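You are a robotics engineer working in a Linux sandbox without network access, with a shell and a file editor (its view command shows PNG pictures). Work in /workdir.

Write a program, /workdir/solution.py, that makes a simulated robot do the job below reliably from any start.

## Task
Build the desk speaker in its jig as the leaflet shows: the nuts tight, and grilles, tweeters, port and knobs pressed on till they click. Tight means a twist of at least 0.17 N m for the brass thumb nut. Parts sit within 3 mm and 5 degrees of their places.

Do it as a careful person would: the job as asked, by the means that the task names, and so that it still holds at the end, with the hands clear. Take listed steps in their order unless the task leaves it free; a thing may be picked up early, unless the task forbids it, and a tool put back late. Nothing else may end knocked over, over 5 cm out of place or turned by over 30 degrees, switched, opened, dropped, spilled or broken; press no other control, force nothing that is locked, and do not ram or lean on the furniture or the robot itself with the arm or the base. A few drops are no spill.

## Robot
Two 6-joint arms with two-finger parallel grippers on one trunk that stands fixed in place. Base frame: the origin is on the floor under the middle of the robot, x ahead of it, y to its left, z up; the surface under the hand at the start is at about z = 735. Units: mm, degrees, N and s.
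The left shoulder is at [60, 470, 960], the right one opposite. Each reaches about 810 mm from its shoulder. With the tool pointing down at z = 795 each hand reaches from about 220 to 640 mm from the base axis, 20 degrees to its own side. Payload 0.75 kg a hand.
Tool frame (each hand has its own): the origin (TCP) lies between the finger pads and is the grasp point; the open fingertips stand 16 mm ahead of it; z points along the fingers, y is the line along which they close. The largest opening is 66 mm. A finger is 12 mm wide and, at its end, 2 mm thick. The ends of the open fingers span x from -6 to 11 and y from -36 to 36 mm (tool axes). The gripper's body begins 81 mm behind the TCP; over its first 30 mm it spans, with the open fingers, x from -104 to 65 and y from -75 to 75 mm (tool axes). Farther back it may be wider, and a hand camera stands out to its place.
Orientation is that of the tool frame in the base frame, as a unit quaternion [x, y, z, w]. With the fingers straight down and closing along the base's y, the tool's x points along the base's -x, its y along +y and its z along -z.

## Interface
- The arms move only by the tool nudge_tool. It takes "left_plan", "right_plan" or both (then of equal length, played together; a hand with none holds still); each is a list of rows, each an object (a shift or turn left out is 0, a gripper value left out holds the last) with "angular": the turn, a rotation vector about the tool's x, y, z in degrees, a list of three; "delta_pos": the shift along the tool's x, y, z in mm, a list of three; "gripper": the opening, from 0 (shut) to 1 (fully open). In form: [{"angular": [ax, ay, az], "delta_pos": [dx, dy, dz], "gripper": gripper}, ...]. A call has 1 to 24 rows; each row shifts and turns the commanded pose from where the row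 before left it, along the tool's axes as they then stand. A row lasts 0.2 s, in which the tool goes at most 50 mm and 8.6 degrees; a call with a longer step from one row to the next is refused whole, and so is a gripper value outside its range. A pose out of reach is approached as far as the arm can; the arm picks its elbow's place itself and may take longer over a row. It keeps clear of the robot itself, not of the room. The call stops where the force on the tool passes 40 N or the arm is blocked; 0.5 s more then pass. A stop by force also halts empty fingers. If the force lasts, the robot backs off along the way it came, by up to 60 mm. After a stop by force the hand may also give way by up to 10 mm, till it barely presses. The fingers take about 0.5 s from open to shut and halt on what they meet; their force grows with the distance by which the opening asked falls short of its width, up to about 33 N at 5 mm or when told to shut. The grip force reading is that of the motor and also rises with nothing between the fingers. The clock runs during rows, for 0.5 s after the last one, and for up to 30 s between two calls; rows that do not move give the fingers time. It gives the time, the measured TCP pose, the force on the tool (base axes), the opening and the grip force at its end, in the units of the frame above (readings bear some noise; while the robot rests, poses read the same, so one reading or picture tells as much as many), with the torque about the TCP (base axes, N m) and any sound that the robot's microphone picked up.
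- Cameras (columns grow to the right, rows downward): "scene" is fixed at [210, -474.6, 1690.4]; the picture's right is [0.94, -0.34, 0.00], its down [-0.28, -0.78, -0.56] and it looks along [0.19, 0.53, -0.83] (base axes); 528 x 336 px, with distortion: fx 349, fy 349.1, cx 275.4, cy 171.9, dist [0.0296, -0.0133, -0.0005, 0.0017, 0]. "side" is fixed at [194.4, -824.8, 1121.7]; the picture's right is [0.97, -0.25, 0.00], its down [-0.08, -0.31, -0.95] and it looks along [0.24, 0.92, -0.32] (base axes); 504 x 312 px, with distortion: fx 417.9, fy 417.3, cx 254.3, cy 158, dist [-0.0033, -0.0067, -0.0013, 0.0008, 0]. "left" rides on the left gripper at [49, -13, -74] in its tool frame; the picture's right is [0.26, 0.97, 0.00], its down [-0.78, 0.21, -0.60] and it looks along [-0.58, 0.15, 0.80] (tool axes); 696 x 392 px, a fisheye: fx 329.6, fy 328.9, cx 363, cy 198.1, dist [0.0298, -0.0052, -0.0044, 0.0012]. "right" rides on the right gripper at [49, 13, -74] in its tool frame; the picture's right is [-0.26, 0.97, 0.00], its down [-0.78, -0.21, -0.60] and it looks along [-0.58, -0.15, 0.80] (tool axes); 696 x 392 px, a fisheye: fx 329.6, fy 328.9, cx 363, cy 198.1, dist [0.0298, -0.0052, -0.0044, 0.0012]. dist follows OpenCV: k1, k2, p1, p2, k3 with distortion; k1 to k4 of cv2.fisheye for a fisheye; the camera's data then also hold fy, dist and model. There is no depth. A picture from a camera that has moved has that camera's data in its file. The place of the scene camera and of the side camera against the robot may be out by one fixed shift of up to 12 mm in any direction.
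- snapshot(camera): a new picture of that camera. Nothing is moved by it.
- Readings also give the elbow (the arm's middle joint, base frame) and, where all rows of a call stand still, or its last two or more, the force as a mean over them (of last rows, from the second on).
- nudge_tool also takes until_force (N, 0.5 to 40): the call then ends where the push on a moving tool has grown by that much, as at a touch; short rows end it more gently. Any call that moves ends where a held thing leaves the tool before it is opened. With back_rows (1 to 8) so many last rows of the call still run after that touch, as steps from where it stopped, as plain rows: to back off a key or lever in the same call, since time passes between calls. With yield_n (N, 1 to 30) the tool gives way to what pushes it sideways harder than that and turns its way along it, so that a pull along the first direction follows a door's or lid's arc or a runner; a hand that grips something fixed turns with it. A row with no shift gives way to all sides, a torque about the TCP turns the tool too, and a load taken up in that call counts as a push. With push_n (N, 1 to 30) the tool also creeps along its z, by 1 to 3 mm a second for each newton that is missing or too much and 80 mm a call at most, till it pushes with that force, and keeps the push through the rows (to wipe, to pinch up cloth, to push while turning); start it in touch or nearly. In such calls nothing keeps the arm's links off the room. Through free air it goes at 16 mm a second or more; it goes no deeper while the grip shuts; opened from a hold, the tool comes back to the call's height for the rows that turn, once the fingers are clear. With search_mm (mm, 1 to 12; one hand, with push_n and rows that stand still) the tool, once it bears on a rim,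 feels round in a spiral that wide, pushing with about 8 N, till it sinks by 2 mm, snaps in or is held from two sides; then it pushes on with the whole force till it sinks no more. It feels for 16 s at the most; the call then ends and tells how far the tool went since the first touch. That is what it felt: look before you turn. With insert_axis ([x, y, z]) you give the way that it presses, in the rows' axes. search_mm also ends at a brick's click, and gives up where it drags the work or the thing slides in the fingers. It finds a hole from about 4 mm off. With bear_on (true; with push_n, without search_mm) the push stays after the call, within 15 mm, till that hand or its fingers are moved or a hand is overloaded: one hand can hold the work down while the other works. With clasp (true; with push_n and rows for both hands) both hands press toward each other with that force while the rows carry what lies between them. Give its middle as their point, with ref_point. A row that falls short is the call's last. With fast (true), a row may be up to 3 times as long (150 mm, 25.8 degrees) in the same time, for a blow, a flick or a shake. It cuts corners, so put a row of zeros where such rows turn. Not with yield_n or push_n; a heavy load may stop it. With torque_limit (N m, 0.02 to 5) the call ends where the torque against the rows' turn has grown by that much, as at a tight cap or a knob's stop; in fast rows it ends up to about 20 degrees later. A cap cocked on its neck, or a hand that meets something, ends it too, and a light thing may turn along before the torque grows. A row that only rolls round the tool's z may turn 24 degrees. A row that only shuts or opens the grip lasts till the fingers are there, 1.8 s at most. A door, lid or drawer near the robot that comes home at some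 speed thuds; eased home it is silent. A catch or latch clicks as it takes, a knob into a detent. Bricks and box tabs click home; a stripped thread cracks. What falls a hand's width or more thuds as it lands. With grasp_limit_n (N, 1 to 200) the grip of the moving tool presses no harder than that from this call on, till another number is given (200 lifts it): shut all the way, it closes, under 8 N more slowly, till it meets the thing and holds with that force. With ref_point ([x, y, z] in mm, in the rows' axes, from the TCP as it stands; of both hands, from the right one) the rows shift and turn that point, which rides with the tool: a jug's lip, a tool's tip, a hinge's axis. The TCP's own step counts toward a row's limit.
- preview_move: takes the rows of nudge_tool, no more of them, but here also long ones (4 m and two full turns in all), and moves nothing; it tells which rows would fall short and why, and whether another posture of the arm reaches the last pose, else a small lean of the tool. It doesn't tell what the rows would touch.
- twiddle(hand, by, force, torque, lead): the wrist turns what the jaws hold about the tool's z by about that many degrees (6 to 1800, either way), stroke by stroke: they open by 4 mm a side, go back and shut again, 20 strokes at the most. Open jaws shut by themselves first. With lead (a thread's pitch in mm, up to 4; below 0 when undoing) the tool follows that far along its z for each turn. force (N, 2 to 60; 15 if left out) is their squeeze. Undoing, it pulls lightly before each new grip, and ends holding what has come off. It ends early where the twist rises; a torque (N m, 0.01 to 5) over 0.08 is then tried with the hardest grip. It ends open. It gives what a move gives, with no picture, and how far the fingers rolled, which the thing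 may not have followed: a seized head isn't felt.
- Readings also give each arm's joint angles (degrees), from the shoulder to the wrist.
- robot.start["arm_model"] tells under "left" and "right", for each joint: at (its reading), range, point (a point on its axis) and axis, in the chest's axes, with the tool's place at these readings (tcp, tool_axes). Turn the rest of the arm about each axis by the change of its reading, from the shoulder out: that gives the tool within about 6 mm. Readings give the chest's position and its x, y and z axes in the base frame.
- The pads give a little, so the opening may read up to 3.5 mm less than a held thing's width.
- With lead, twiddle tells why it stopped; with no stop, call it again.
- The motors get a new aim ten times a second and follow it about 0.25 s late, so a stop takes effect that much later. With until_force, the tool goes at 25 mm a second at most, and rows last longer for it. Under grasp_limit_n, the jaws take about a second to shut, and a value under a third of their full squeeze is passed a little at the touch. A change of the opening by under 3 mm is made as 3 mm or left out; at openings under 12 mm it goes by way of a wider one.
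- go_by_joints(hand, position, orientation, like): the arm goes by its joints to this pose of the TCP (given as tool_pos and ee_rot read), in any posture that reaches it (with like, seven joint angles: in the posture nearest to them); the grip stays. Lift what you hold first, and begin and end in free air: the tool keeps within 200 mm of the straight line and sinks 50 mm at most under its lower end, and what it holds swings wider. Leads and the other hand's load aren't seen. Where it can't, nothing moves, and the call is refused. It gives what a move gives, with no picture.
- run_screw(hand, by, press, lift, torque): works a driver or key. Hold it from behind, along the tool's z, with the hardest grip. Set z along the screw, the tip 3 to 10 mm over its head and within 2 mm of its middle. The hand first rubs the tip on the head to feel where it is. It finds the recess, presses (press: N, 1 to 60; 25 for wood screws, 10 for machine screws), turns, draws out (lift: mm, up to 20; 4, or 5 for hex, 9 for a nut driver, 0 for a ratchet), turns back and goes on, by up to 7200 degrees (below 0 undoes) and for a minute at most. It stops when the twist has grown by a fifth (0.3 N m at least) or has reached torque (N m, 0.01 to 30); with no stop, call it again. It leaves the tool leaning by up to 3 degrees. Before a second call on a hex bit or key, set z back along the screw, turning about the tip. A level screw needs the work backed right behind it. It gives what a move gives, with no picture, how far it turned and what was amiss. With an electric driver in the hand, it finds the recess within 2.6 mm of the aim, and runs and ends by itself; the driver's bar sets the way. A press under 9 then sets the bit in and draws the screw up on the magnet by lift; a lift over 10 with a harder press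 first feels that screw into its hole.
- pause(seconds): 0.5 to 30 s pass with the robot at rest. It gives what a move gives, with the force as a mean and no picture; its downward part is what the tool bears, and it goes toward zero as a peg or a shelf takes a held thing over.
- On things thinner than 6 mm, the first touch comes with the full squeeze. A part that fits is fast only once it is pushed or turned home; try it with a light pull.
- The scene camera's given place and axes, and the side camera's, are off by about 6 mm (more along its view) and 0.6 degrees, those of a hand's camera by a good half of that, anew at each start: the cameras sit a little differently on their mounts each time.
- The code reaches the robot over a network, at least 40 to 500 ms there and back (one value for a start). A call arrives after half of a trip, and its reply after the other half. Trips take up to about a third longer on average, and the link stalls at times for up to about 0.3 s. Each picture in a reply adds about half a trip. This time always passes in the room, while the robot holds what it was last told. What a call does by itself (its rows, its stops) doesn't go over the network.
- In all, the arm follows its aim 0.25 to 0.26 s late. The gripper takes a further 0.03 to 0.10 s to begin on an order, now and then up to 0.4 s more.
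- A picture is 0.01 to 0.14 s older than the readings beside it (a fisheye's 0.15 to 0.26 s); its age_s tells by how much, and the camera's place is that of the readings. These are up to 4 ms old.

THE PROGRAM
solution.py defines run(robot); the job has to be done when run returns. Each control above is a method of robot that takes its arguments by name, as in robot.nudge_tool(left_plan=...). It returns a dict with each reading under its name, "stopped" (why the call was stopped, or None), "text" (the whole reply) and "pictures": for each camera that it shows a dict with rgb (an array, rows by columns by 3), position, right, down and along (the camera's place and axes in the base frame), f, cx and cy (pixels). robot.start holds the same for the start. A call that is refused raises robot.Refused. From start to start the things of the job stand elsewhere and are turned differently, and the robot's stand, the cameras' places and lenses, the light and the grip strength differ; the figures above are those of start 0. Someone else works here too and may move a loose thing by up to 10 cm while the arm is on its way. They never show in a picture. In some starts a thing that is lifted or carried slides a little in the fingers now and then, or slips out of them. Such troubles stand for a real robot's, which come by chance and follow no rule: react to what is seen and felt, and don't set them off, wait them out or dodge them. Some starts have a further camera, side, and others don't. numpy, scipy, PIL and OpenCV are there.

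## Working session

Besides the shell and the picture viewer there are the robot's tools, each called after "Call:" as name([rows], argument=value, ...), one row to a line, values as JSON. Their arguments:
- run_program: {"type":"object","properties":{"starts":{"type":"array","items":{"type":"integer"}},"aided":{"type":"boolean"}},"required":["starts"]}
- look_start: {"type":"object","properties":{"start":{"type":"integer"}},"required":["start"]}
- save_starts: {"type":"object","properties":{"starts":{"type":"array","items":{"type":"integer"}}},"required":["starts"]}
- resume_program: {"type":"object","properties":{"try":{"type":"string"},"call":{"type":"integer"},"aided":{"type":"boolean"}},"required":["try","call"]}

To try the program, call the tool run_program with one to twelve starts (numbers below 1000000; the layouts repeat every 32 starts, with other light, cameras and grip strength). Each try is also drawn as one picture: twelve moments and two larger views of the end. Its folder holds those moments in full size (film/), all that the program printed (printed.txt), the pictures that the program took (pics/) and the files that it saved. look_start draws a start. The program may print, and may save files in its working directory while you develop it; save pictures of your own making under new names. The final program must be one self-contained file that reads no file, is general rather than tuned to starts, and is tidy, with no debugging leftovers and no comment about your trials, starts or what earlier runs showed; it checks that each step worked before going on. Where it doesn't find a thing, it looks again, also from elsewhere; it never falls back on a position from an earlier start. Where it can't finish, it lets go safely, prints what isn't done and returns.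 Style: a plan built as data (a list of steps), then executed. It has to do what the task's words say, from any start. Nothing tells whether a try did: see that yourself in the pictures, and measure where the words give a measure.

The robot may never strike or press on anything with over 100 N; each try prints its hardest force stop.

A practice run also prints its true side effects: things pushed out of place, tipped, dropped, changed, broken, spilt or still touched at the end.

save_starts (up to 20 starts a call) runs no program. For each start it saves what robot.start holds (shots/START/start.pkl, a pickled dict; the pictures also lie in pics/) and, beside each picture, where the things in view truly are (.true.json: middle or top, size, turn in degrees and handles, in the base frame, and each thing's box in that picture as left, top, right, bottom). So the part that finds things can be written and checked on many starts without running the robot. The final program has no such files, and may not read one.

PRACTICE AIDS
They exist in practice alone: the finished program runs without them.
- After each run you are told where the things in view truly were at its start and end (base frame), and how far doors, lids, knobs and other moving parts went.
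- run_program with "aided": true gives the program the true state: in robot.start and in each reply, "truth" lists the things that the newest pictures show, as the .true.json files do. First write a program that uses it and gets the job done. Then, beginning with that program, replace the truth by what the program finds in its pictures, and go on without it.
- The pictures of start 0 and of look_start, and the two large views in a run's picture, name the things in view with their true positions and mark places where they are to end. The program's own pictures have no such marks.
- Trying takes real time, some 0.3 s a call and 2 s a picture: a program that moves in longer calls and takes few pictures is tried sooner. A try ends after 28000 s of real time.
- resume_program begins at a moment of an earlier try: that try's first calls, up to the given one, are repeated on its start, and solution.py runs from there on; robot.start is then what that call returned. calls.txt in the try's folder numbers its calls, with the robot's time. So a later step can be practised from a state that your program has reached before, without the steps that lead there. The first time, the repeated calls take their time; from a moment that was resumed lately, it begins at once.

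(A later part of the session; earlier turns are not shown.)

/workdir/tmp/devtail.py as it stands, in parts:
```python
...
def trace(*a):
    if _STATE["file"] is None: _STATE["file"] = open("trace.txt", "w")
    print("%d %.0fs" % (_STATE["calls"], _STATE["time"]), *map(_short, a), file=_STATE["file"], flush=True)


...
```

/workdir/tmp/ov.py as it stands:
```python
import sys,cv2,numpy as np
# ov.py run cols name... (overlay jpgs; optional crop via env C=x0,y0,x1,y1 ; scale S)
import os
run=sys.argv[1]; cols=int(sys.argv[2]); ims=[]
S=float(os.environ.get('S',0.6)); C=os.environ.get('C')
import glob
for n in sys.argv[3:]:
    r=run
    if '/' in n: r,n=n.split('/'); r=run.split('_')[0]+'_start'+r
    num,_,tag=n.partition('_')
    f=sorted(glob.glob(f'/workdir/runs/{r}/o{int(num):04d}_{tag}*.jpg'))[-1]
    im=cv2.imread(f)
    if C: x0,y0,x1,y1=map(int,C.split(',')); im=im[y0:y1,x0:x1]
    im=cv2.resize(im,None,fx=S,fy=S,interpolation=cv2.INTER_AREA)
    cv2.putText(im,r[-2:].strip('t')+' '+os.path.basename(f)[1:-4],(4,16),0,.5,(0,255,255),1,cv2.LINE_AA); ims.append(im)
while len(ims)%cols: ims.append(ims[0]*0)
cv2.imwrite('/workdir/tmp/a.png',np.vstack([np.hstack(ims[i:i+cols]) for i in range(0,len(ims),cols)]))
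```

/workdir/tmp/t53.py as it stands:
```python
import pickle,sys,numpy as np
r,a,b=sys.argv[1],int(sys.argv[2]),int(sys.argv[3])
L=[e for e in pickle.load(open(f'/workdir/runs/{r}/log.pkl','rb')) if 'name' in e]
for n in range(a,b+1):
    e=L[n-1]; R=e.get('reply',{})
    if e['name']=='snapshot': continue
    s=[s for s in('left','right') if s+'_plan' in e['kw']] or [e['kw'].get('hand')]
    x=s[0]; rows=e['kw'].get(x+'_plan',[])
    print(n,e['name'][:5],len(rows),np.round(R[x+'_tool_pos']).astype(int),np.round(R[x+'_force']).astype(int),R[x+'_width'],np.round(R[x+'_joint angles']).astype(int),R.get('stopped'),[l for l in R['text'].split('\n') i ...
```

```bash
cd /workdir; awk '$1>=748 && $1<=765' runs/018_start35/trace.txt | cut -c1-140; python3 tmp/t53.py 018_start35 749 754 | cut -c1-90; cd tmp; S=0.5 python3 ov.py 018_start35 2 592_seated 599_seated 750_sight 752_sight
```

```text
748 1705s places [([0.6], [441.0, -101.0])]
748 1705s look for nut [438.0 -97.6 813.8] True [441.3 -100.7 814.7]
748 1705s FAILED nut the nut could not be brought to its place
748 1705s LEG driver 5.00 set_down right 0 0 [427.7 -180.2 735.0] 45.00 [320.0 -20.0 735.0] 60.00
750 1710s sight driver 0.87 213 0.85 [1.10 1.18 -1.71 0.10 -0.04 -0.00]
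752 1714s sight driver 0.93 224 0.90 [-0.20 0.14 -0.77 -0.14 0.07 -0.00]
753 1717s down [-3.02 -0.29 -8.10]
754 1718s LOST driver the fingers did not get hold of it
757 1723s places [([0.76], [429.0, -180.0])]
757 1723s look for driver [428.3 -179.1 733.5] True [429.0 -179.9 735.3]
757 1723s LEG driver 5.24 set_down right 0 0 [429.0 -179.9 735.3] 90.00 [320.0 20.0 735.0] 60.00
759 1729s sight driver 0.82 201 0.81 [0.89 1.50 -2.20 0.02 -0.02 -0.00]
761 1732s sight driver 0.85 206 0.84 [-0.23 0.59 -0.53 -0.05 -0.01 0.00]
762 1735s down [-1.32 -1.16 -6.24]
763 1737s LOST driver the fingers did not get hold of it
749 nudge 8 [ 417 -193  852] [1 1 3] 65.5 [36 28  0 90  4 63 -5] None ["right joints allow
751 nudge 10 [ 428 -184  800] [-6 -6  2] 62.5 [36 36  0 88  4 58 -4] None ["right joints a
753 nudge 6 [ 429 -184  796] [1 1 2] 62.5 [36 36  0 88  4 57 -5] None ["right joints allow
754 nudge 4 [ 430 -183  822] [ 1  0 -4] 62.5 [36 33  0 88  4 60 -4] None ["right joints al
```

View /workdir/tmp/a.png

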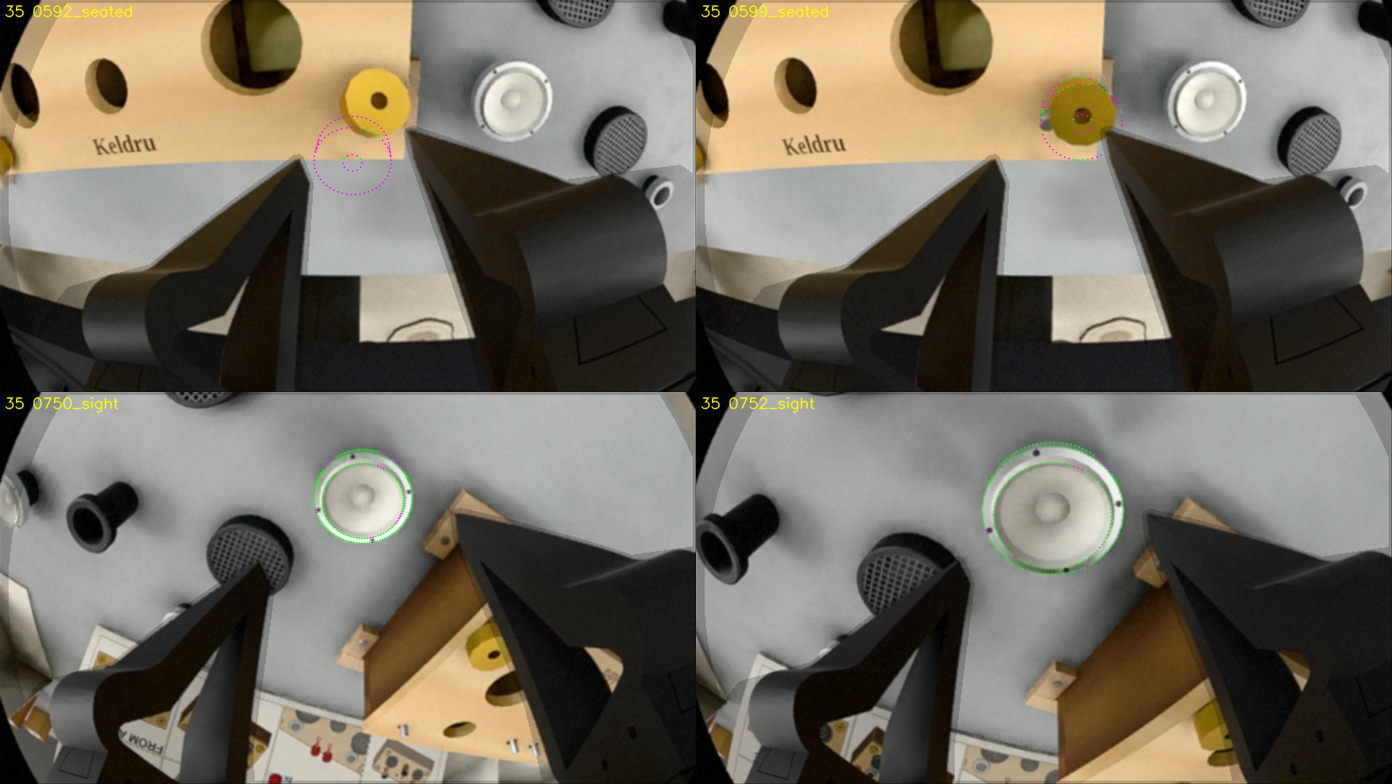

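```bash
cd /workdir/tmp; cat t43.py; python3 t43.py 018_start35 498 600 right | cut -c1-150 | awk 'NR<22 || NR%3==0'
```

```text
from dev import *
r,a,b,side=sys.argv[1],int(sys.argv[2]),int(sys.argv[3]),sys.argv[4]
L=[e for e in pickle.load(open(f'/workdir/runs/{r}/log.pkl','rb')) if 'name' in e]; aim=None
for n,e in enumerate(L,1):
    if 'reply' not in e or e['name']=='snapshot': continue
    R=e['reply']; rd=pose(R[side+'_tool_pos'],Rotation.from_quat(R[side+'_ee_rot']).as_matrix()); qs=[]
    if e['name']=='go_by_joints' and e['kw']['hand']==side: aim=pose(e['kw']['position'],Rotation.from_quat(e['kw']['orientation']).as_matrix())
    for row in e['kw'].get(side+'_plan',[]):
        aim=aim@pose(row.get('delta_pos',(0,0,0)),rot(row.get('angular',(0,0,0)))); qs.append(joints_of(side,aim))
    if a<=n<=b and qs:
        q=blended_joints(side,R[side+'_joint angles'],rd); mid=joint_lag(side,q,np.zeros(6)); fr=joint_lag(side,q,np.ones(6))-mid
        print(n,'q',q,'lag/fr',(qs[-1]-q-mid)/fr,'str %.1f'%stretch(side,aim),'lift cmds',np.array(qs)[:,1].round(1),'elbow',np.array(qs)[:,2].round(1),R['text'].count('joints allow'))
498 q [  43.99   41.65   64.12    3.61   77.23 -117.59] lag/fr [ 0.75  0.87 -1.87  0.54  0.31 -1.69] str 545.1 lift cmds [31.4 31.9 32.6 33.4 34.1 34.
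500 q [  44.16   43.65   63.41    3.59   76.29 -117.72] lag/fr [ 0.29  0.7  -0.47  1.48 -4.78 -1.12] str 545.5 lift cmds [41.7 42.6 43.  43.  43.  43.
502 q [  44.16   43.69   63.67    3.57   75.77 -117.8 ] lag/fr [-1.65 -0.03  1.47  1.33 -4.39 -0.75] str 543.3 lift cmds [42.4 42.4 42.4 42.4 42.4] el
503 q [  44.17   43.99   63.69    3.61   75.29 -117.81] lag/fr [-1.9   0.75 -1.08  1.11 -1.02  0.11] str 545.4 lift cmds [42.5 43.4 43.4 43.4 43.4] el
504 q [  44.14   43.98   63.53    3.43   75.64 -117.88] lag/fr [-1.93 -1.19 -0.86  1.24 -0.85 -0.68] str 545.6 lift cmds [41.8 41.7 41.6 41.6 41.6] el
505 q [  44.09   43.93   63.52    3.5    75.31 -117.79] lag/fr [-1.64 -1.07 -1.12  1.79 -0.64  0.72] str 545.8 lift cmds [41.8 41.7 41.7 41.7 41.7] el
506 q [  43.97   43.95   64.22    3.71   74.42 -117.79] lag/fr [-0.35  1.11  0.94  0.45 -0.74  0.15] str 542.4 lift cmds [43.6 43.7 43.7 43.7 43.7] el
507 q [  44.03   44.05   64.44    3.32   74.46 -117.7 ] lag/fr [ 1.22  1.23  0.65  1.03 -2.88 -0.51] str 542.2 lift cmds [43.7 43.8 43.9 43.9 43.9] el
508 q [  44.05   44.11   64.31    3.3    74.6  -117.69] lag/fr [ 1.13  1.36 -0.68  2.18 -2.81 -1.5 ] str 543.6 lift cmds [44.1 44.1 44.1] elbow [63.6 
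509 q [  44.     43.99   64.46    3.41   74.34 -117.58] lag/fr [ 1.48  1.82 -3.38  2.14 -1.13 -0.51] str 545.5 lift cmds [42.1 44.2 44.4 42.5 42.2 42.
510 q [  44.21   43.42   65.1     3.22   74.2  -117.4 ] lag/fr [ 1.71 -0.22  1.56  2.11  1.12  0.4 ] str 539.8 lift cmds [44.3 42.2 42.  43.9 44.2 44.
511 q [  43.99   44.07   64.13    3.48   74.73 -117.79] lag/fr [ 0.79  1.81 -2.81  1.58 -3.08  0.36] str 545.8 lift cmds [43.9 44.2 44.5 42.5 42.2 41.
512 q [  44.03   43.63   65.04    3.42   74.3  -117.78] lag/fr [-0.03 -0.51  1.96  0.71  0.33  0.16] str 539.6 lift cmds [44.3 42.2 41.9 43.9 44.2 44.
513 q [ 43.51  42.93  65.6    2.99  73.79 121.8 ] lag/fr [-0.72 -0.13  0.94 -0.08 -0.76  1.11] str 539.1 lift cmds [41.6 43.5 43.7 43.9 44.  44.1 44.1
514 q [  44.09   42.2    65.2     3.44   74.4  -117.58] lag/fr [-1.6  -0.25  1.79  1.33 -1.79 -2.44] str 539.4 lift cmds [41.6 42.7 42.9 43.3 43.6 43.
516 q [  44.08   40.4    63.56    3.31   77.27 -117.56] lag/fr [ 0.09 -0.42 -0.51  0.82  0.24 -0.18] str 545.2 lift cmds [40.9 40.9 40.9 39.8 39.4 39.
517 q [  44.07   40.31   63.51    3.2    77.32 -117.59] lag/fr [ 0.02  0.11  0.06  0.76 -0.17  0.12] str 544.9 lift cmds [39.2 39.2] elbow [63.1 63.1]
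518 q [ 45.02  33.17  71.69   0.52  77.91 -56.09] lag/fr [ 0.36 -0.1   1.56 -0.39  0.34  2.17] str 523.2 lift cmds [37.8 37.3 36.4 35.6 34.9 34.2 33.6
519 q [43.77 28.22 77.1   3.29 81.68  1.93] lag/fr [-1.91  0.    1.7   2.57 -2.37  2.15] str 508.0 lift cmds [33.5 31.4 30.9 30.4 29.9 29.4 28.9 28.3 
521 q [43.75 28.13 77.16  3.26 81.94  2.  ] lag/fr [ 0.07  0.12 -0.21  0.18 -1.4  -0.56] str 509.8 lift cmds [27.1 27.1] elbow [76.6 76.6] 1
522 q [46.9  30.37 73.9   6.61 81.61 39.43] lag/fr [ 1.53  1.82 -0.91  1.54 -1.82  3.01] str 519.6 lift cmds [28.  28.4 28.9 29.4 29.9 30.3 30.6 30.8 
527 q [28.94 31.44 72.38  3.6  83.17  2.  ] lag/fr [ 0.11 -0.    0.04 -0.13  0.12  0.03] str 522.8 lift cmds [30.3 30.3] elbow [71.9 71.9] 1
538 q [43.61 36.81 63.6   3.31 81.49  2.62] lag/fr [ 0.41  1.85 -1.22  0.45  0.73 -2.25] str 545.8 lift cmds [-15.9 -13.8 -10.4  -6.6  -2.6   1.6   6.
543 q [43.46 27.82 77.98  3.5  80.76  1.71] lag/fr [ 0.04  0.08  0.03 -0.01 -0.76  0.  ] str 507.2 lift cmds [26.8 26.8] elbow [77.5 77.5] 1
547 q [28.74 31.4  72.08  3.52 83.59  1.8 ] lag/fr [ 0.41  1.6   0.06 -0.99 -1.56  1.09] str 523.6 lift cmds [27.9 27.7 27.7 29.7 30.5 31.2 31.6 31.6 
553 q [  6.52 -16.44 117.69   3.71  80.63  10.1 ] lag/fr [-0.51  0.63 -0.29 -2.23 -1.01  1.96] str 365.1 lift cmds [  4.    1.3  -2.6  -6.1  -9.3 -12.
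563 q [-15.65  17.47 114.3    4.01  50.36   2.81] lag/fr [-1.41  1.63  1.84 -4.17 -2.94  3.89] str 375.6 lift cmds [15.5 14.9 14.4 14.2 15.9 16.6 17.3
568 q [-15.77  29.03 112.63   4.22  40.36   2.51] lag/fr [-0.54  1.72  0.81 -4.68 -1.39  4.24] str 383.8 lift cmds [29.3] elbow [112.6] 1
571 q [  44.05   39.83   64.92    3.23   77.3  -147.5 ] lag/fr [ 0.14  1.86 -1.85  1.09  0.66 -2.51] str 543.2 lift cmds [21.7 22.  22.6 23.3 24.  24.
577 q [  44.1    41.67   64.11    3.44   76.52 -147.49] lag/fr [-0.11  1.63  0.58  2.68 -2.48 -2.  ] str 543.0 lift cmds [41.1 41.6 41.9 41.9 41.9 41.
581 q [  44.15   41.64   65.57    3.63   74.66 -147.72] lag/fr [-0.41  1.56  1.39  1.64  0.06 -0.56] str 538.8 lift cmds [41.4 41.5 41.7 41.8 41.8 41.
584 q [  44.11   41.85   64.87    3.64   75.46 -147.72] lag/fr [-0.16  1.63 -0.36  0.51 -0.63  1.38] str 542.0 lift cmds [41.5 41.9 42.1 42.1 42.1] el
587 q [  44.22   41.4    65.22    3.64   76.6  -147.47] lag/fr [ 1.07 -0.39  2.22 -0.15 -2.29  1.07] str 539.0 lift cmds [42.1 40.1 39.8 41.8 42.  42.
590 q [ 44.09  41.76  64.06   2.88  75.83 -12.49] lag/fr [-2.02  1.68 -0.84 -0.71  0.   -0.04] str 544.4 lift cmds [39.  40.9 41.1 41.3 41.6 41.9 42. 
594 q [ 43.94  43.18  64.19   3.12  74.9  -12.8 ] lag/fr [-1.02  1.67  0.22  0.37 -2.17  2.11] str 543.2 lift cmds [43.4] elbow [63.8] 1
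597 q [  44.2    38.6    65.17    2.95   77.78 -147.29] lag/fr [ 0.02 -0.14  1.44  0.54 -1.84 -2.83] str 539.8 lift cmds [40.1 38.2 38.2 38.1 38.  37.
```

```bash
cd /workdir/tmp; cat > t54.py <<'EOF'
import pickle,numpy as np,sys,glob
for d in sorted(glob.glob(f'/workdir/runs/{sys.argv[1]}_start*')):
    L=[e for e in pickle.load(open(d+'/log.pkl','rb')) if 'name' in e]
    ev={'left':[],'right':[]}
    for n,e in enumerate(L,1):
        if e['name']=='go_by_joints': ev[e['kw']['hand']].append((n,'A'))
    for l in open(d+'/trace.txt'):
        w=l.replace('[',' ').replace(']',' ').split()
        if len(w)<4: continue
        if w[2]=='LEG': side=w[6]
        if w[2]=='down': ev[side].append((int(w[0]),'%d'%round(-float(w[5]))))
        if w[2]=='first': ev[side].append((int(w[0]),'N'))
    for s in ev: print(d[-2:],s[0],' '.join(x for _,x in sorted(ev[s]))[:170])
EOF
python3 t54.py 018
```

```text
32 l A 1 1 0 0 2 0 0 0 -1 1 -2 0 -2 1 -2 N A 1 N -1 N 1 N 0 N 0 N 0 N 0 N
32 r A 1
33 l A 1 0 -1 0 -1 -2 -1 -1 -1 0 -2 2 0 -1 0 N -1 N 1 -2 1 0
33 r A 1 -1 N A A -3 A -2 A -3 A 0 A 0 A -1 A -1 A -1 A 0 A 0 A 0 A 0 A 0 A 0 A 0 A -1 A 1 A 2 -1 0 0 1 0 0 0
34 l A 0 0 1 0 -1 -2 -1 0 -2 1 -4 0 3 0 0 N A -2 A -1 A 0 A 0 A 0 A 1 A 0 A 1 A 0 A 0 A 0 A 0 A 1 A 0 A 1 A 1 A 1 A 0 0 0 -1 1
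34 r A 0 -2 N -1 N -1 -1 -1 -3 -1 -2 0 -2
35 l A 1 0 0 -1 0 -1 -1 0 0 2 -2 -1 0 N 1 N A A 0 A -4 A 1 A 0 A 0 A 0 A -4 A -3 A
35 r A 0 1 1 0 1 -1 N 4 N 8 8 8 8 8 6 6 7 8 8 8 6 7 6 5 6 8 6 7 4 5 7 6 6 6 4 5 7 7 7 4 8 7 7 7 6 7 5 8 7 7 5 8 5 4 7 5 8 4 5 6 7 7 7 7 7 6 7 7 5 7 6 4 6 4 6 8 6 8 8 7
36 l A -1 -1 0 0 1 -1 0 10 -5 0 -2 -3 -1 -2 2 0 0 A 0 N 5 1 N -2 -2 -3 A
36 r A -1 2 0 2 0 N A 0 A -2 A 0 N 1 -1 0 0 2 A A 0 A A
37 l A 0 0 0 -1 -3 0 0 -1 -2 -1 0 0 2 0 1 N 0 N 0 0 1 1 0
37 r A 0 0 0 0 0 1 0 -1 N A 1 N 0 0 0 1 0 0 1 0
39 l A 0 0 1 0 -4 -2 -4 -4 -5 -4 -4 -2 -6 -6 -5 -3 -4 -3 N A A -1 A 1 A 0 A 0 A 0 A 0 A 0 A 0 A 0 A 0 A -1 A 0 A 0 A -1 A 0 A 0 A 1 A -3 0 1 0 A
39 r A 0 0 A -1 0 -1 3 1 N 0 N 0 1 2 1 2 1 A 0
41 l A 0 1 -1 0 0 1 0 0 0 0 1 2 -1 0 N A A 1 A 0 A 0 A 0 A -1 A 0 A 1 A 0 A 0 A 1 A 1 A 0 A 0 A 0 A 1 A 1 A 0 A 1 -5 -2 -4 -2
41 r A 0 2 1 2 2 1 N 1 N 0 1 A 0 1 -1 0 0
45 l A 1 0 0 0 0 -1 -2 -1 0 -2 0 0 -1 1 2 1 0 N A -1 A -2 A 0 A 0 A -1 A 1 A 1 A -1 A -1 A 0 A 0 A -1 A -1 A 0 A 0 A 1 A 0 A -1 A -2 0 -3 2 -1 -1 5 -1
45 r A -2 N A A -3 0 -3 0 -2 -4 -3
48 l A 1 -1 0 0 -1 -1 1 1 0 N -1 N
48 r A 2 -1 0 0 -1 -2 -3 0 0 0 N 0 N -1 0 0 0 0 0 0 1 0 -4 0
51 l A 0 0 0 0 0 1 -1 1 0 1 1 -1 0 -2 -2 0 0 -1 -1 N 0 N 0 0 0 -1 0
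51 r A 1 7 0 0 N 1 N 0 N 0 -1 -1 -1 -1 0 0 0
55 l A 6 A 10 A A A A A A A A 0 1 -1 1 1 0 1 -1 0 0 1 N 0 N A -1 1 0 A A 0 0 A 0
55 r A 1 N A A 0 A -1 A 0 A 0 A 0 A 0 A 0 A 0 A 0 A -1 A 0 A -1 A 0 A 0 A 0 A -1 A -1 A -1 -1 -1 0 0 -1 -1 0
```

```bash
cd /workdir; awk '$1>=18 && $1<=75' runs/018_start39/trace.txt | grep -E "LEG|down|LOST|SAID|sweep|shut" | cut -c1-150; python3 tmp/t53.py 018_start35 509 514 | cut -c1-200; python3 - <<'EOF'
import pickle
L=[e for e in pickle.load(open('/workdir/runs/018_start35/log.pkl','rb')) if 'name' in e]
e=L[512]; print({k:v for k,v in e['kw'].items() if k!='right_plan'}); 
for r in e['kw']['right_plan']: print(r)
print(e['reply']['text'][-400:], e['reply']['time']-L[511]['reply']['time'])
EOF
```

```text
18 36s LEG amplifier 19.13 set_down left 0 0 [293.1 323.9 735.0] -55.05 [347.6 40.0 735.0] -60.00
23 80s down [-0.47 -0.91 0.03]
24 82s down [-0.65 -0.34 -0.11]
25 84s down [-0.28 -0.16 -0.91]
26 87s down [1.45 -0.55 0.19]
27 88s shut 47.20 26.80 [1.40 -0.87 0.34]
36 107s LEG amplifier 13.73 sweep right 40 0 [348.2 40.0 735.0] 120.00 [602.2 4.54 735.0] -1.64
43 128s down [0.33 0.47 0.36]
44 130s down [0.25 0.31 -0.26]
45 131s shut 36.70 27.00 [0.25 0.26 -0.14]
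46 133s SAID nudge_tool stopped in row 4 (right hand): the held thing left the tool; the commanded pose is now the measured one stopped in row 4 (righ
46 133s LOST amplifier it slipped out of the fingers
52 146s LEG amplifier 13.64 sweep right 40 0 [356.5 40.6 734.5] 109.46 [602.2 4.54 735.0] -1.64
57 168s down [2.35 0.02 1.45]
58 170s down [-0.22 0.60 -0.49]
59 172s shut 36.70 27.00 [-0.34 1.02 0.01]
72 200s sweep 40.38 [-0.22 1.19 -0.14 0.07 -0.20 0.13] [10.4, 10.6, -5.0]
73 202s sweep 75.00 [0.58 1.59 0.15 0.29 -0.01 0.10] [11.2, 10.1, -5.2]
509 nudge 9 [430 -96 840] [-14 -14   0] 23.0 [  44   44    0   64    3   74 -118] None ["right joints allow a turn about the tool's z of: [290.0, -50.0]"]
510 nudge 9 [428 -96 842] [10 10 -4] 23.0 [  44   43    0   65    3   74 -117] None ["right joints allow a turn about the tool's z of: [290.0, -50.0]"]
511 nudge 9 [430 -96 841] [-14 -15   2] 23.0 [  44   44    0   64    4   75 -118] None ["right joints allow a turn about the tool's z of: [290.0, -50.0]"]
512 nudge 9 [429 -98 841] [14 14 -5] 23.0 [  44   44    0   65    3   74 -118] None ["right joints allow a turn about the tool's z of: [290.0, -50.0]"]
513 nudge 15 [ 433 -102  844] [ 7  7 -3] 23.0 [ 44  43   0  66   3  74 122] None ["right joints allow a turn about the tool's z of: [50.0, -290.0]"]
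514 nudge 16 [430 -96 853] [10 11 -2] 35.9 [  44   42    0   65    3   74 -118] None ["right joints allow a turn about the tool's z of: [290.0, -50.0]"]
{'fast': True}
{'delta_pos': [2.3, -1.3, -2.3], 'angular': [0.84, 0.25, 7.54]}
{'delta_pos': [0.5, 0.3, 13.2], 'angular': [-1.36, -0.32, 14.6]}
{'delta_pos': [0.1, -1.1, -0.1], 'angular': [0.08, -0.01, 21.81]}
{'delta_pos': [0.2, -1.0, -0.2], 'angular': [0.08, -0.0, 21.8]}
{'delta_pos': [0.9, -1.7, -0.1], 'angular': [0.3, 0.19, 21.73]}
{'delta_pos': [0.1, -1.1, -0.0], 'angular': [0.08, -0.01, 21.81]}
{'delta_pos': [0.1, -1.0, -0.1], 'angular': [0.08, -0.01, 21.82]}
{'delta_pos': [-0.4, -0.3, -13.6], 'angular': [-0.53, -1.37, 21.76]}
{'delta_pos': [0.2, -1.1, 0.1], 'angular': [0.09, -0.01, 21.82]}
{'delta_pos': [0.1, -1.1, 0.1], 'angular': [0.08, -0.0, 21.83]}
{'delta_pos': [0.1, -1.1, 0.2], 'angular': [0.09, -0.01, 21.82]}
{'delta_pos': [0.1, -0.7, 0.2], 'angular': [0.06, -0.01, 14.56]}
{'delta_pos': [-0.1, -0.3, 0.0], 'angular': [0.03, -0.0, 7.27]}
{}
{}
ght_force: [6.9, 6.8, -3.4]
right_mean force: [7.95, 8.04, -2.39]
right_torque: [0.02, -0.01, 0.0]
right_width: 23.0
right_grip_force: 4.7
right_joint angles: [43.5, 42.9, 0.0, 65.6, 3.0, 73.8, 121.8]
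right_elbow: [240.0, -299.1, 1139.1]
right joints allow a turn about the tool's z of: [50.0, -290.0]
chest position: [0.1, -0.2, 960.0]
chest axes: [[1.0, 0.0, 0.0], [0.0, 1.0, 0.0], [0.0, 0.0, 1.0]] 3.900000000000091
```

```bash
cd /workdir; ls; wc -l src/*; cat src/a_base.py src/g_arms.py
```

```text
pics
runs
shots
solution.py
src
src_008
src_013
src_014
src_015
src_016
src_017
src_018
start0
tmp
   103 src/a_base.py
   169 src/b_shape.py
   157 src/c_view.py
   204 src/d_models.py
   166 src/e_kin.py
    90 src/f_find.py
   266 src/g_arms.py
   209 src/h_bench.py
   183 src/i_plan.py
   101 src/i_sweep.py
   226 src/j_move.py
   222 src/k_hand.py
   343 src/l_work.py
    44 src/m_run.py
  2483 total
from contextlib import suppress
from functools import cache
from itertools import product

import cv2
import numpy as np
from scipy.spatial.transform import Rotation

cv2.setNumThreads(1)

# ---------------------------------------------------------------------------------------------
# Poses: 4 x 4 matrices, millimetres and degrees
# ---------------------------------------------------------------------------------------------

UP = np.array([0.0, 0.0, 1.0])
TABLE = 735.0


def rot_y(angle):
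    c, s = np.cos(np.radians(angle)), np.sin(np.radians(angle))
    return np.array([[c, 0, s], [0, 1, 0], [-s, 0, c]])


def rot_z(angle):
    c, s = np.cos(np.radians(angle)), np.sin(np.radians(angle))
    return np.array([[c, -s, 0], [s, c, 0], [0, 0, 1]])


def rot(vector):
    return cv2.Rodrigues(np.radians(np.asarray(vector, float)))[0]


def rotvec(R):
    return Rotation.from_matrix(R).as_rotvec(degrees=True)


def pose(p=(0, 0, 0), R=None):
    T = np.eye(4)
    T[:3, 3] = p
    if R is not None:
        T[:3, :3] = R
    return T


def upright(x, y, z, yaw=0.0):
    return pose((x, y, z), rot_z(yaw))


def inv(T):
    return pose(-T[:3, :3].T @ T[:3, 3], T[:3, :3].T)


def apply(T, points):
    return np.asarray(points, float) @ T[:3, :3].T + T[:3, 3]


def shifted(T, by):
    return pose(T[:3, 3] + by, T[:3, :3])


def lifted(T, height):
    return shifted(T, height * UP)


def turned(T, R, pivot):
    return pose(pivot + R @ (T[:3, 3] - pivot), R @ T[:3, :3])


def twisted(T, twist, pivot):
    """T turned by twist[3:] about the pivot, then shifted by twist[:3]."""
    return shifted(turned(T, rot(twist[3:]), pivot), twist[:3])


def twist_between(A, B, pivot):
    """The twist about the pivot that takes A to B."""
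    D = B @ inv(A)
    return np.r_[apply(D, pivot) - pivot, rotvec(D[:3, :3])]


def yaw_of(T):
    return np.degrees(np.arctan2(T[1, 0] - T[0, 1], T[0, 0] + T[1, 1]))


def levelled(T):
    return upright(*T[:3, 3], yaw_of(T))


def tilt_of(T):
    return np.degrees(np.arccos(np.clip(T[2, 2], -1, 1)))


def wrap(angle, period=360.0):
    return (angle + period / 2) % period - period / 2


def unit(v):
    return v / np.maximum(np.linalg.norm(v, axis=-1, keepdims=True), 1e-12)


def distance(A, B):
    """The level distance between two poses."""
    return float(np.linalg.norm(A[:2, 3] - B[:2, 3]))


# ---------------------------------------------------------------------------------------------
# Moving the soft arms
# ---------------------------------------------------------------------------------------------

JOINT_STIFFNESS = np.array([0.75, 4.6, 4.0, 0.18, 0.7, 0.18])  # N m a degree
TRAVEL, GENTLE, CREEP = 32.0, 12.0, 3.5  # millimetres a row
TURN_SPEED = 6.5  # degrees a row
MOST_ROLL, LEAST_BEND, MOST_SPIN = 125.0, 22.0, 165.0  # of the wrist's three joints
MOST_ROWS = 24
NO_FORCE = np.zeros(3)


class Trouble(Exception):
    """Something did not go as planned."""


class Lost(Trouble):
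    """A part is not where it was thought to be."""


def joint_lag(side, q, heading):
    """How far each joint's command has to lead it while it moves in its heading."""
    weight = weight_torques(side, q)
    sag = np.array([0, -0.14, 0, 0, 0, 0]) - weight * (0, 0.126, 0.125, 0.3, 0.2, 0)
    return sag + heading * np.array([0.15, 0.18 + 0.083 * weight[1], 0.36, 0.15, 0.17, 0.14])


def lead_for(side, q, force, point):
    """How far each joint's command has to lead it for a point of the hand to press with that force."""
    J = jacobian(side, q, apply(chain(side, q)[2], point))
    return np.degrees(J[:3].T @ force) / 1000 / JOINT_STIFFNESS


def yaw_and_tilt(T):
    R = T[:3, :3] @ FINGERS_DOWN
    return yaw_of(R), rotvec(rot_z(-yaw_of(R)) @ R)


def within_reach(side, T, longest):
    """The pose, drawn level toward the shoulder till the arm reaches it."""
    w = wrist_of(T) - SHOULDER[side]
    excess = np.hypot(w[0], w[1]) - np.sqrt(max(longest ** 2 - w[2] ** 2, 1))
    return shifted(T, -max(excess, 0) * unit(w * (1, 1, 0)))


def strain(side, path):
    """By how many degrees a path takes the wrist nearer to its limits than it is at the ends."""
    roll, bend, spin = np.array([joints_of(side, path(s))[3:] for s in np.linspace(0, 1, 17)]).T
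    excess = np.array([np.abs(roll) - MOST_ROLL, LEAST_BEND - bend, np.abs(np.unwrap(spin, period=360)) - MOST_SPIN])
    return np.maximum(excess.max(1) - np.maximum(excess[:, [0, -1]].max(1), 0), 0).sum() + 360 * (excess[2, -1] > 20)


def straight(side, A, B, longest):
    """The path from A to B. The hand turns the way round that its wrist allows, if need be pointing down meanwhile."""
    (yaw_a, tilt_a), (yaw_b, tilt_b) = yaw_and_tilt(A), yaw_and_tilt(B)

    def path(turn, righting):
        def at(s):
            tilt = (tilt_a + s * (tilt_b - tilt_a)) * (1 - righting * np.sin(np.pi * s))
            R = rot_z(yaw_a + s * turn) @ rot(tilt) @ FINGERS_DOWN
            return within_reach(side, pose(A[:3, 3] + s * (B[:3, 3] - A[:3, 3]), R), longest)
        return at

    short = wrap(yaw_b - yaw_a)
    paths = [path(turn, righting) for turn in (short, short - np.copysign(360, short)) for righting in (0, 0.5, 1)]
    return paths[0] if strain(side, paths[0]) < 1 else min(paths, key=lambda at: round(strain(side, at)))


def paced(path, speed, turn_speed=TURN_SPEED):
    """Poses along a path, one for each row, in runs that start and end softly."""
    marks = np.linspace(0, 1, 21)
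    poses = [path(s) for s in marks]
    steps = [twist_between(A, B, A[:3, 3]) for A, B in zip(poses, poses[1:])]
    effort = np.cumsum([0] + [max(np.linalg.norm(step[:3]) / speed, np.linalg.norm(step[3:]) / turn_speed, 1e-6)
                              for step in steps])
    runs = int(np.ceil(effort[-1] / 18))
    count = int(np.ceil(effort[-1] / runs + 1.6))
    ramp = np.minimum(np.arange(count), np.arange(count)[::-1]) + 1
    share = np.cumsum(np.minimum(ramp / 3, 1))
    return [[path(s) for s in np.interp((run + share / share[-1]) / runs * effort[-1], effort, marks)]
            for run in range(runs)]


class Motion:
    """The rows of one hand's move. Each joint's command leads it by its friction, its sag and the force to be borne."""

    def __init__(self, arms, side, fast=False):
        self.arms, self.side, self.fast, self.rows = arms, side, fast, []
        self.aim, self.reached, self.heading = arms.aim[side], arms.joints(side), np.zeros(6)

    def to(self, T, force=NO_FORCE, point=TIP):
        """Takes the tool to a true pose, where a point of the hand presses with a force."""
        side, (weight, middle) = self.side, self.arms.load[self.side]
        q = self.arms.calibration.joints(side, T)
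        push = lead_for(side, q, force, point)
        moving = np.abs(q - self.reached) > 0.025
        self.heading = np.where(moving, np.sign(q - self.reached), np.where(np.abs(push) > 0.4, np.sign(push), self.heading))
        self.reached = np.where(moving, q, self.reached)
        goal = chain(side, q + joint_lag(side, q, self.heading) + lead_for(side, q, weight * UP, middle) + push)[2]
        step = twist_between(self.aim, goal, self.aim[:3, 3])
        count = int(max(np.linalg.norm(step[:3]) / 49, np.linalg.norm(step[3:]) / 8.5) / (3 if self.fast else 1)) + 1
        for left in range(count, 0, -1):
            step = inv(self.aim) @ goal
            shift, turn = np.round(step[:3, 3] / left, 1), np.round(rotvec(step[:3, :3]) / left, 2)
            self.rows.append({"delta_pos": shift.tolist(), "angular": turn.tolist()})
            self.aim = self.aim @ pose(shift, rot(turn))
        return self

    def through(self, poses, force=NO_FORCE, point=TIP):
        for T in poses:
            self.to(T, force, point)
        return self

    def grip(self, opening, wait=True):
        """Sets the opening, in a row of its own or along with the first one."""
        if wait:
            self.rows.append({})
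        self.rows[-1 if wait else 0]["gripper"] = float(np.clip(opening / FULL_OPENING, 0, 1))
        return self

    def rest(self, count):
        self.rows += [{} for _ in range(count)]
        return self


class Arms:
    """Keeps the arms' readings and commands, and takes the hands to true poses."""

    def __init__(self, robot):
        self.robot, self.reply = robot, robot.start
        self.calibration = Calibration()
        self.given = {side: inv(self.reading(side)) @ picture_pose(robot.start["pictures"][side]) for side in SIDES}
        self.aim = {side: self.reading(side) for side in SIDES}
        self.anchored = dict.fromkeys(SIDES, False)
        self.load = dict.fromkeys(SIDES, (0.0, TIP))
        self.gripped = dict.fromkeys(SIDES)
        self.snaps = 0

    def reading(self, side):
        return pose(self.reply[side + "_tool_pos"], Rotation.from_quat(self.reply[side + "_ee_rot"]).as_matrix())

    def joints(self, side):
        return blended_joints(side, self.reply[side + "_joint angles"], self.reading(side))

    def tool(self, side):
        return self.calibration.tool(side, self.joints(side))

    def width(self, side):
        return float(self.reply[side + "_width"])

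    def twist(self, side):
        """The clockwise torque about the upright that the last joint is bearing."""
        along = self.reading(side)[:3, 2]
        return float(np.dot(self.reply[side + "_torque"], along) / along[2])

    def call(self, control, **arguments):
        try:
            self.reply = getattr(self.robot, control)(**arguments)
        except self.robot.Refused as refusal:
            raise Trouble(f"{control} was refused: {refusal}") from refusal
        self.snaps += "snap" in self.reply["text"] or "click" in self.reply["text"]

    def anchor(self, side):
        """Puts the command at a known pose after a stop has moved it. The hand has to be in free air."""
        if self.anchored[side] and self.joints(side)[4] > 0:
            return
        q = joints_of(side, self.reading(side))
        T = chain(side, q + joint_lag(side, q, np.zeros(6)))[2]
        position, orientation = T[:3, 3].round(1), Rotation.from_matrix(T[:3, :3]).as_quat().round(3)
        with suppress(Trouble):
            self.call("go_by_joints", hand=side, position=position.tolist(), orientation=orientation.tolist(),
                      like=np.insert(q * JOINT_SIGNS[side], 2, 0).round(1).tolist())
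            self.aim[side], self.anchored[side] = pose(position, Rotation.from_quat(orientation).as_matrix()), True

    def play(self, *motions, **options):
        """Runs the hands' motions together. Tells whether all rows ran."""
        length = max(len(motion.rows) for motion in motions)
        if any(motion.fast for motion in motions):
            options["fast"] = True
        for motion in motions:
            self.aim[motion.side] = motion.rest(length - len(motion.rows)).aim
        for first in range(0, length, MOST_ROWS):
            self.call("nudge_tool", **options, **{
                motion.side + "_plan": motion.rows[first:first + MOST_ROWS] for motion in motions})
            stopped = self.reply["stopped"] or "out of reach" in self.reply["text"]
            for side in (motion.side for motion in motions):
                if stopped:
                    self.aim[side], self.anchored[side] = self.reading(side), False
                if self.gripped[side] and (self.width(side) < 0.6 * self.gripped[side]
                                           or "left the tool" in self.reply["text"]):
                    self.unload(side)
                    raise Lost("it slipped out of the fingers")
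            if stopped:
                return False
        return True

    def unload(self, side):
        self.load[side], self.gripped[side] = (0.0, TIP), None

    def path(self, side, A, B):
        return straight(side, A, B, self.calibration.longest(side))

    def follow(self, side, path, speed, opening=None, rest=0, force=NO_FORCE, point=TIP):
        runs = paced(path, speed)
        for run in runs:
            motion = Motion(self, side).through(run, force, point).rest(rest if run is runs[-1] else 0)
            if not self.play(motion if opening is None else motion.grip(opening, wait=False)):
                return False
        return True

    def go(self, side, T, speed=TRAVEL, **options):
        """Moves a hand straight to a true pose. Tells whether nothing stopped it."""
        return self.follow(side, self.path(side, self.tool(side), T), speed, **options)

    def go_both(self, goals, rest=0):
        self.play(*[Motion(self, side).through(sum(paced(self.path(side, self.tool(side), goal), TRAVEL), [])).rest(rest)
                    for side, goal in goals.items()])

    def rise(self, side, height, speed=GENTLE, **options):
        return self.go(side, lifted(self.tool(side), height), speed, **options)

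    def press(self, side, forces, point, slide=np.zeros(3)):
        """Bears down at a point of the hand, harder by stages till something snaps. Tells whether it did.

        slide: how far the hand is moved along during a stage."""
        snaps, last = self.snaps, 2.0
        for force in forces:
            here, motion = self.tool(side), Motion(self, side)
            for share in np.linspace(0, 1, int((force - last) / 2.5 + np.linalg.norm(slide) / 2) + 2)[1:]:
                motion.to(shifted(here, share * slide), -(last + share * (force - last)) * UP, point)
            ran, last = self.play(motion.rest(2)), force
            trace("press", force, twist_between(here, self.tool(side), apply(here, point)), self.reply[side + "_force"])
            if self.snaps > snaps or not ran:
                break
        if ran:
            here, motion = self.tool(side), Motion(self, side)
            for force in np.linspace(last, 0, int(last / 5) + 2)[1:]:
                motion.to(here, -force * UP, point)
            self.play(motion.rest(1))
        return self.snaps > snaps

    def snapshot(self, side):
        """A picture of a hand's camera. The hand has to be at rest."""
        try:
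            return self.robot.snapshot(camera=side)["pictures"][side]
        except self.robot.Refused as refusal:
            raise Trouble(f"no picture: {refusal}") from refusal

    def look(self, side, picture=None):
        return HandView(self.calibration, side, picture or self.snapshot(side), self.given[side], self.width(side))


class HandView(View):
    """A picture with the joint readings that it was taken at, and with the fingers masked."""

    def __init__(self, calibration, side, picture, given, width):
        self.side, self.q = side, joints_of(side, picture_pose(picture) @ inv(given))
        super().__init__(picture, calibration.camera(side, self.q))
        self.tool = calibration.tool(side, self.q)
        for corners in finger_pieces(width):
            self.hide(apply(self.tool, corners))
        self.gains = white_balance(self)

    def recalibrate(self, calibration):
        self.T, self.tool = calibration.camera(self.side, self.q), calibration.tool(self.side, self.q)
```

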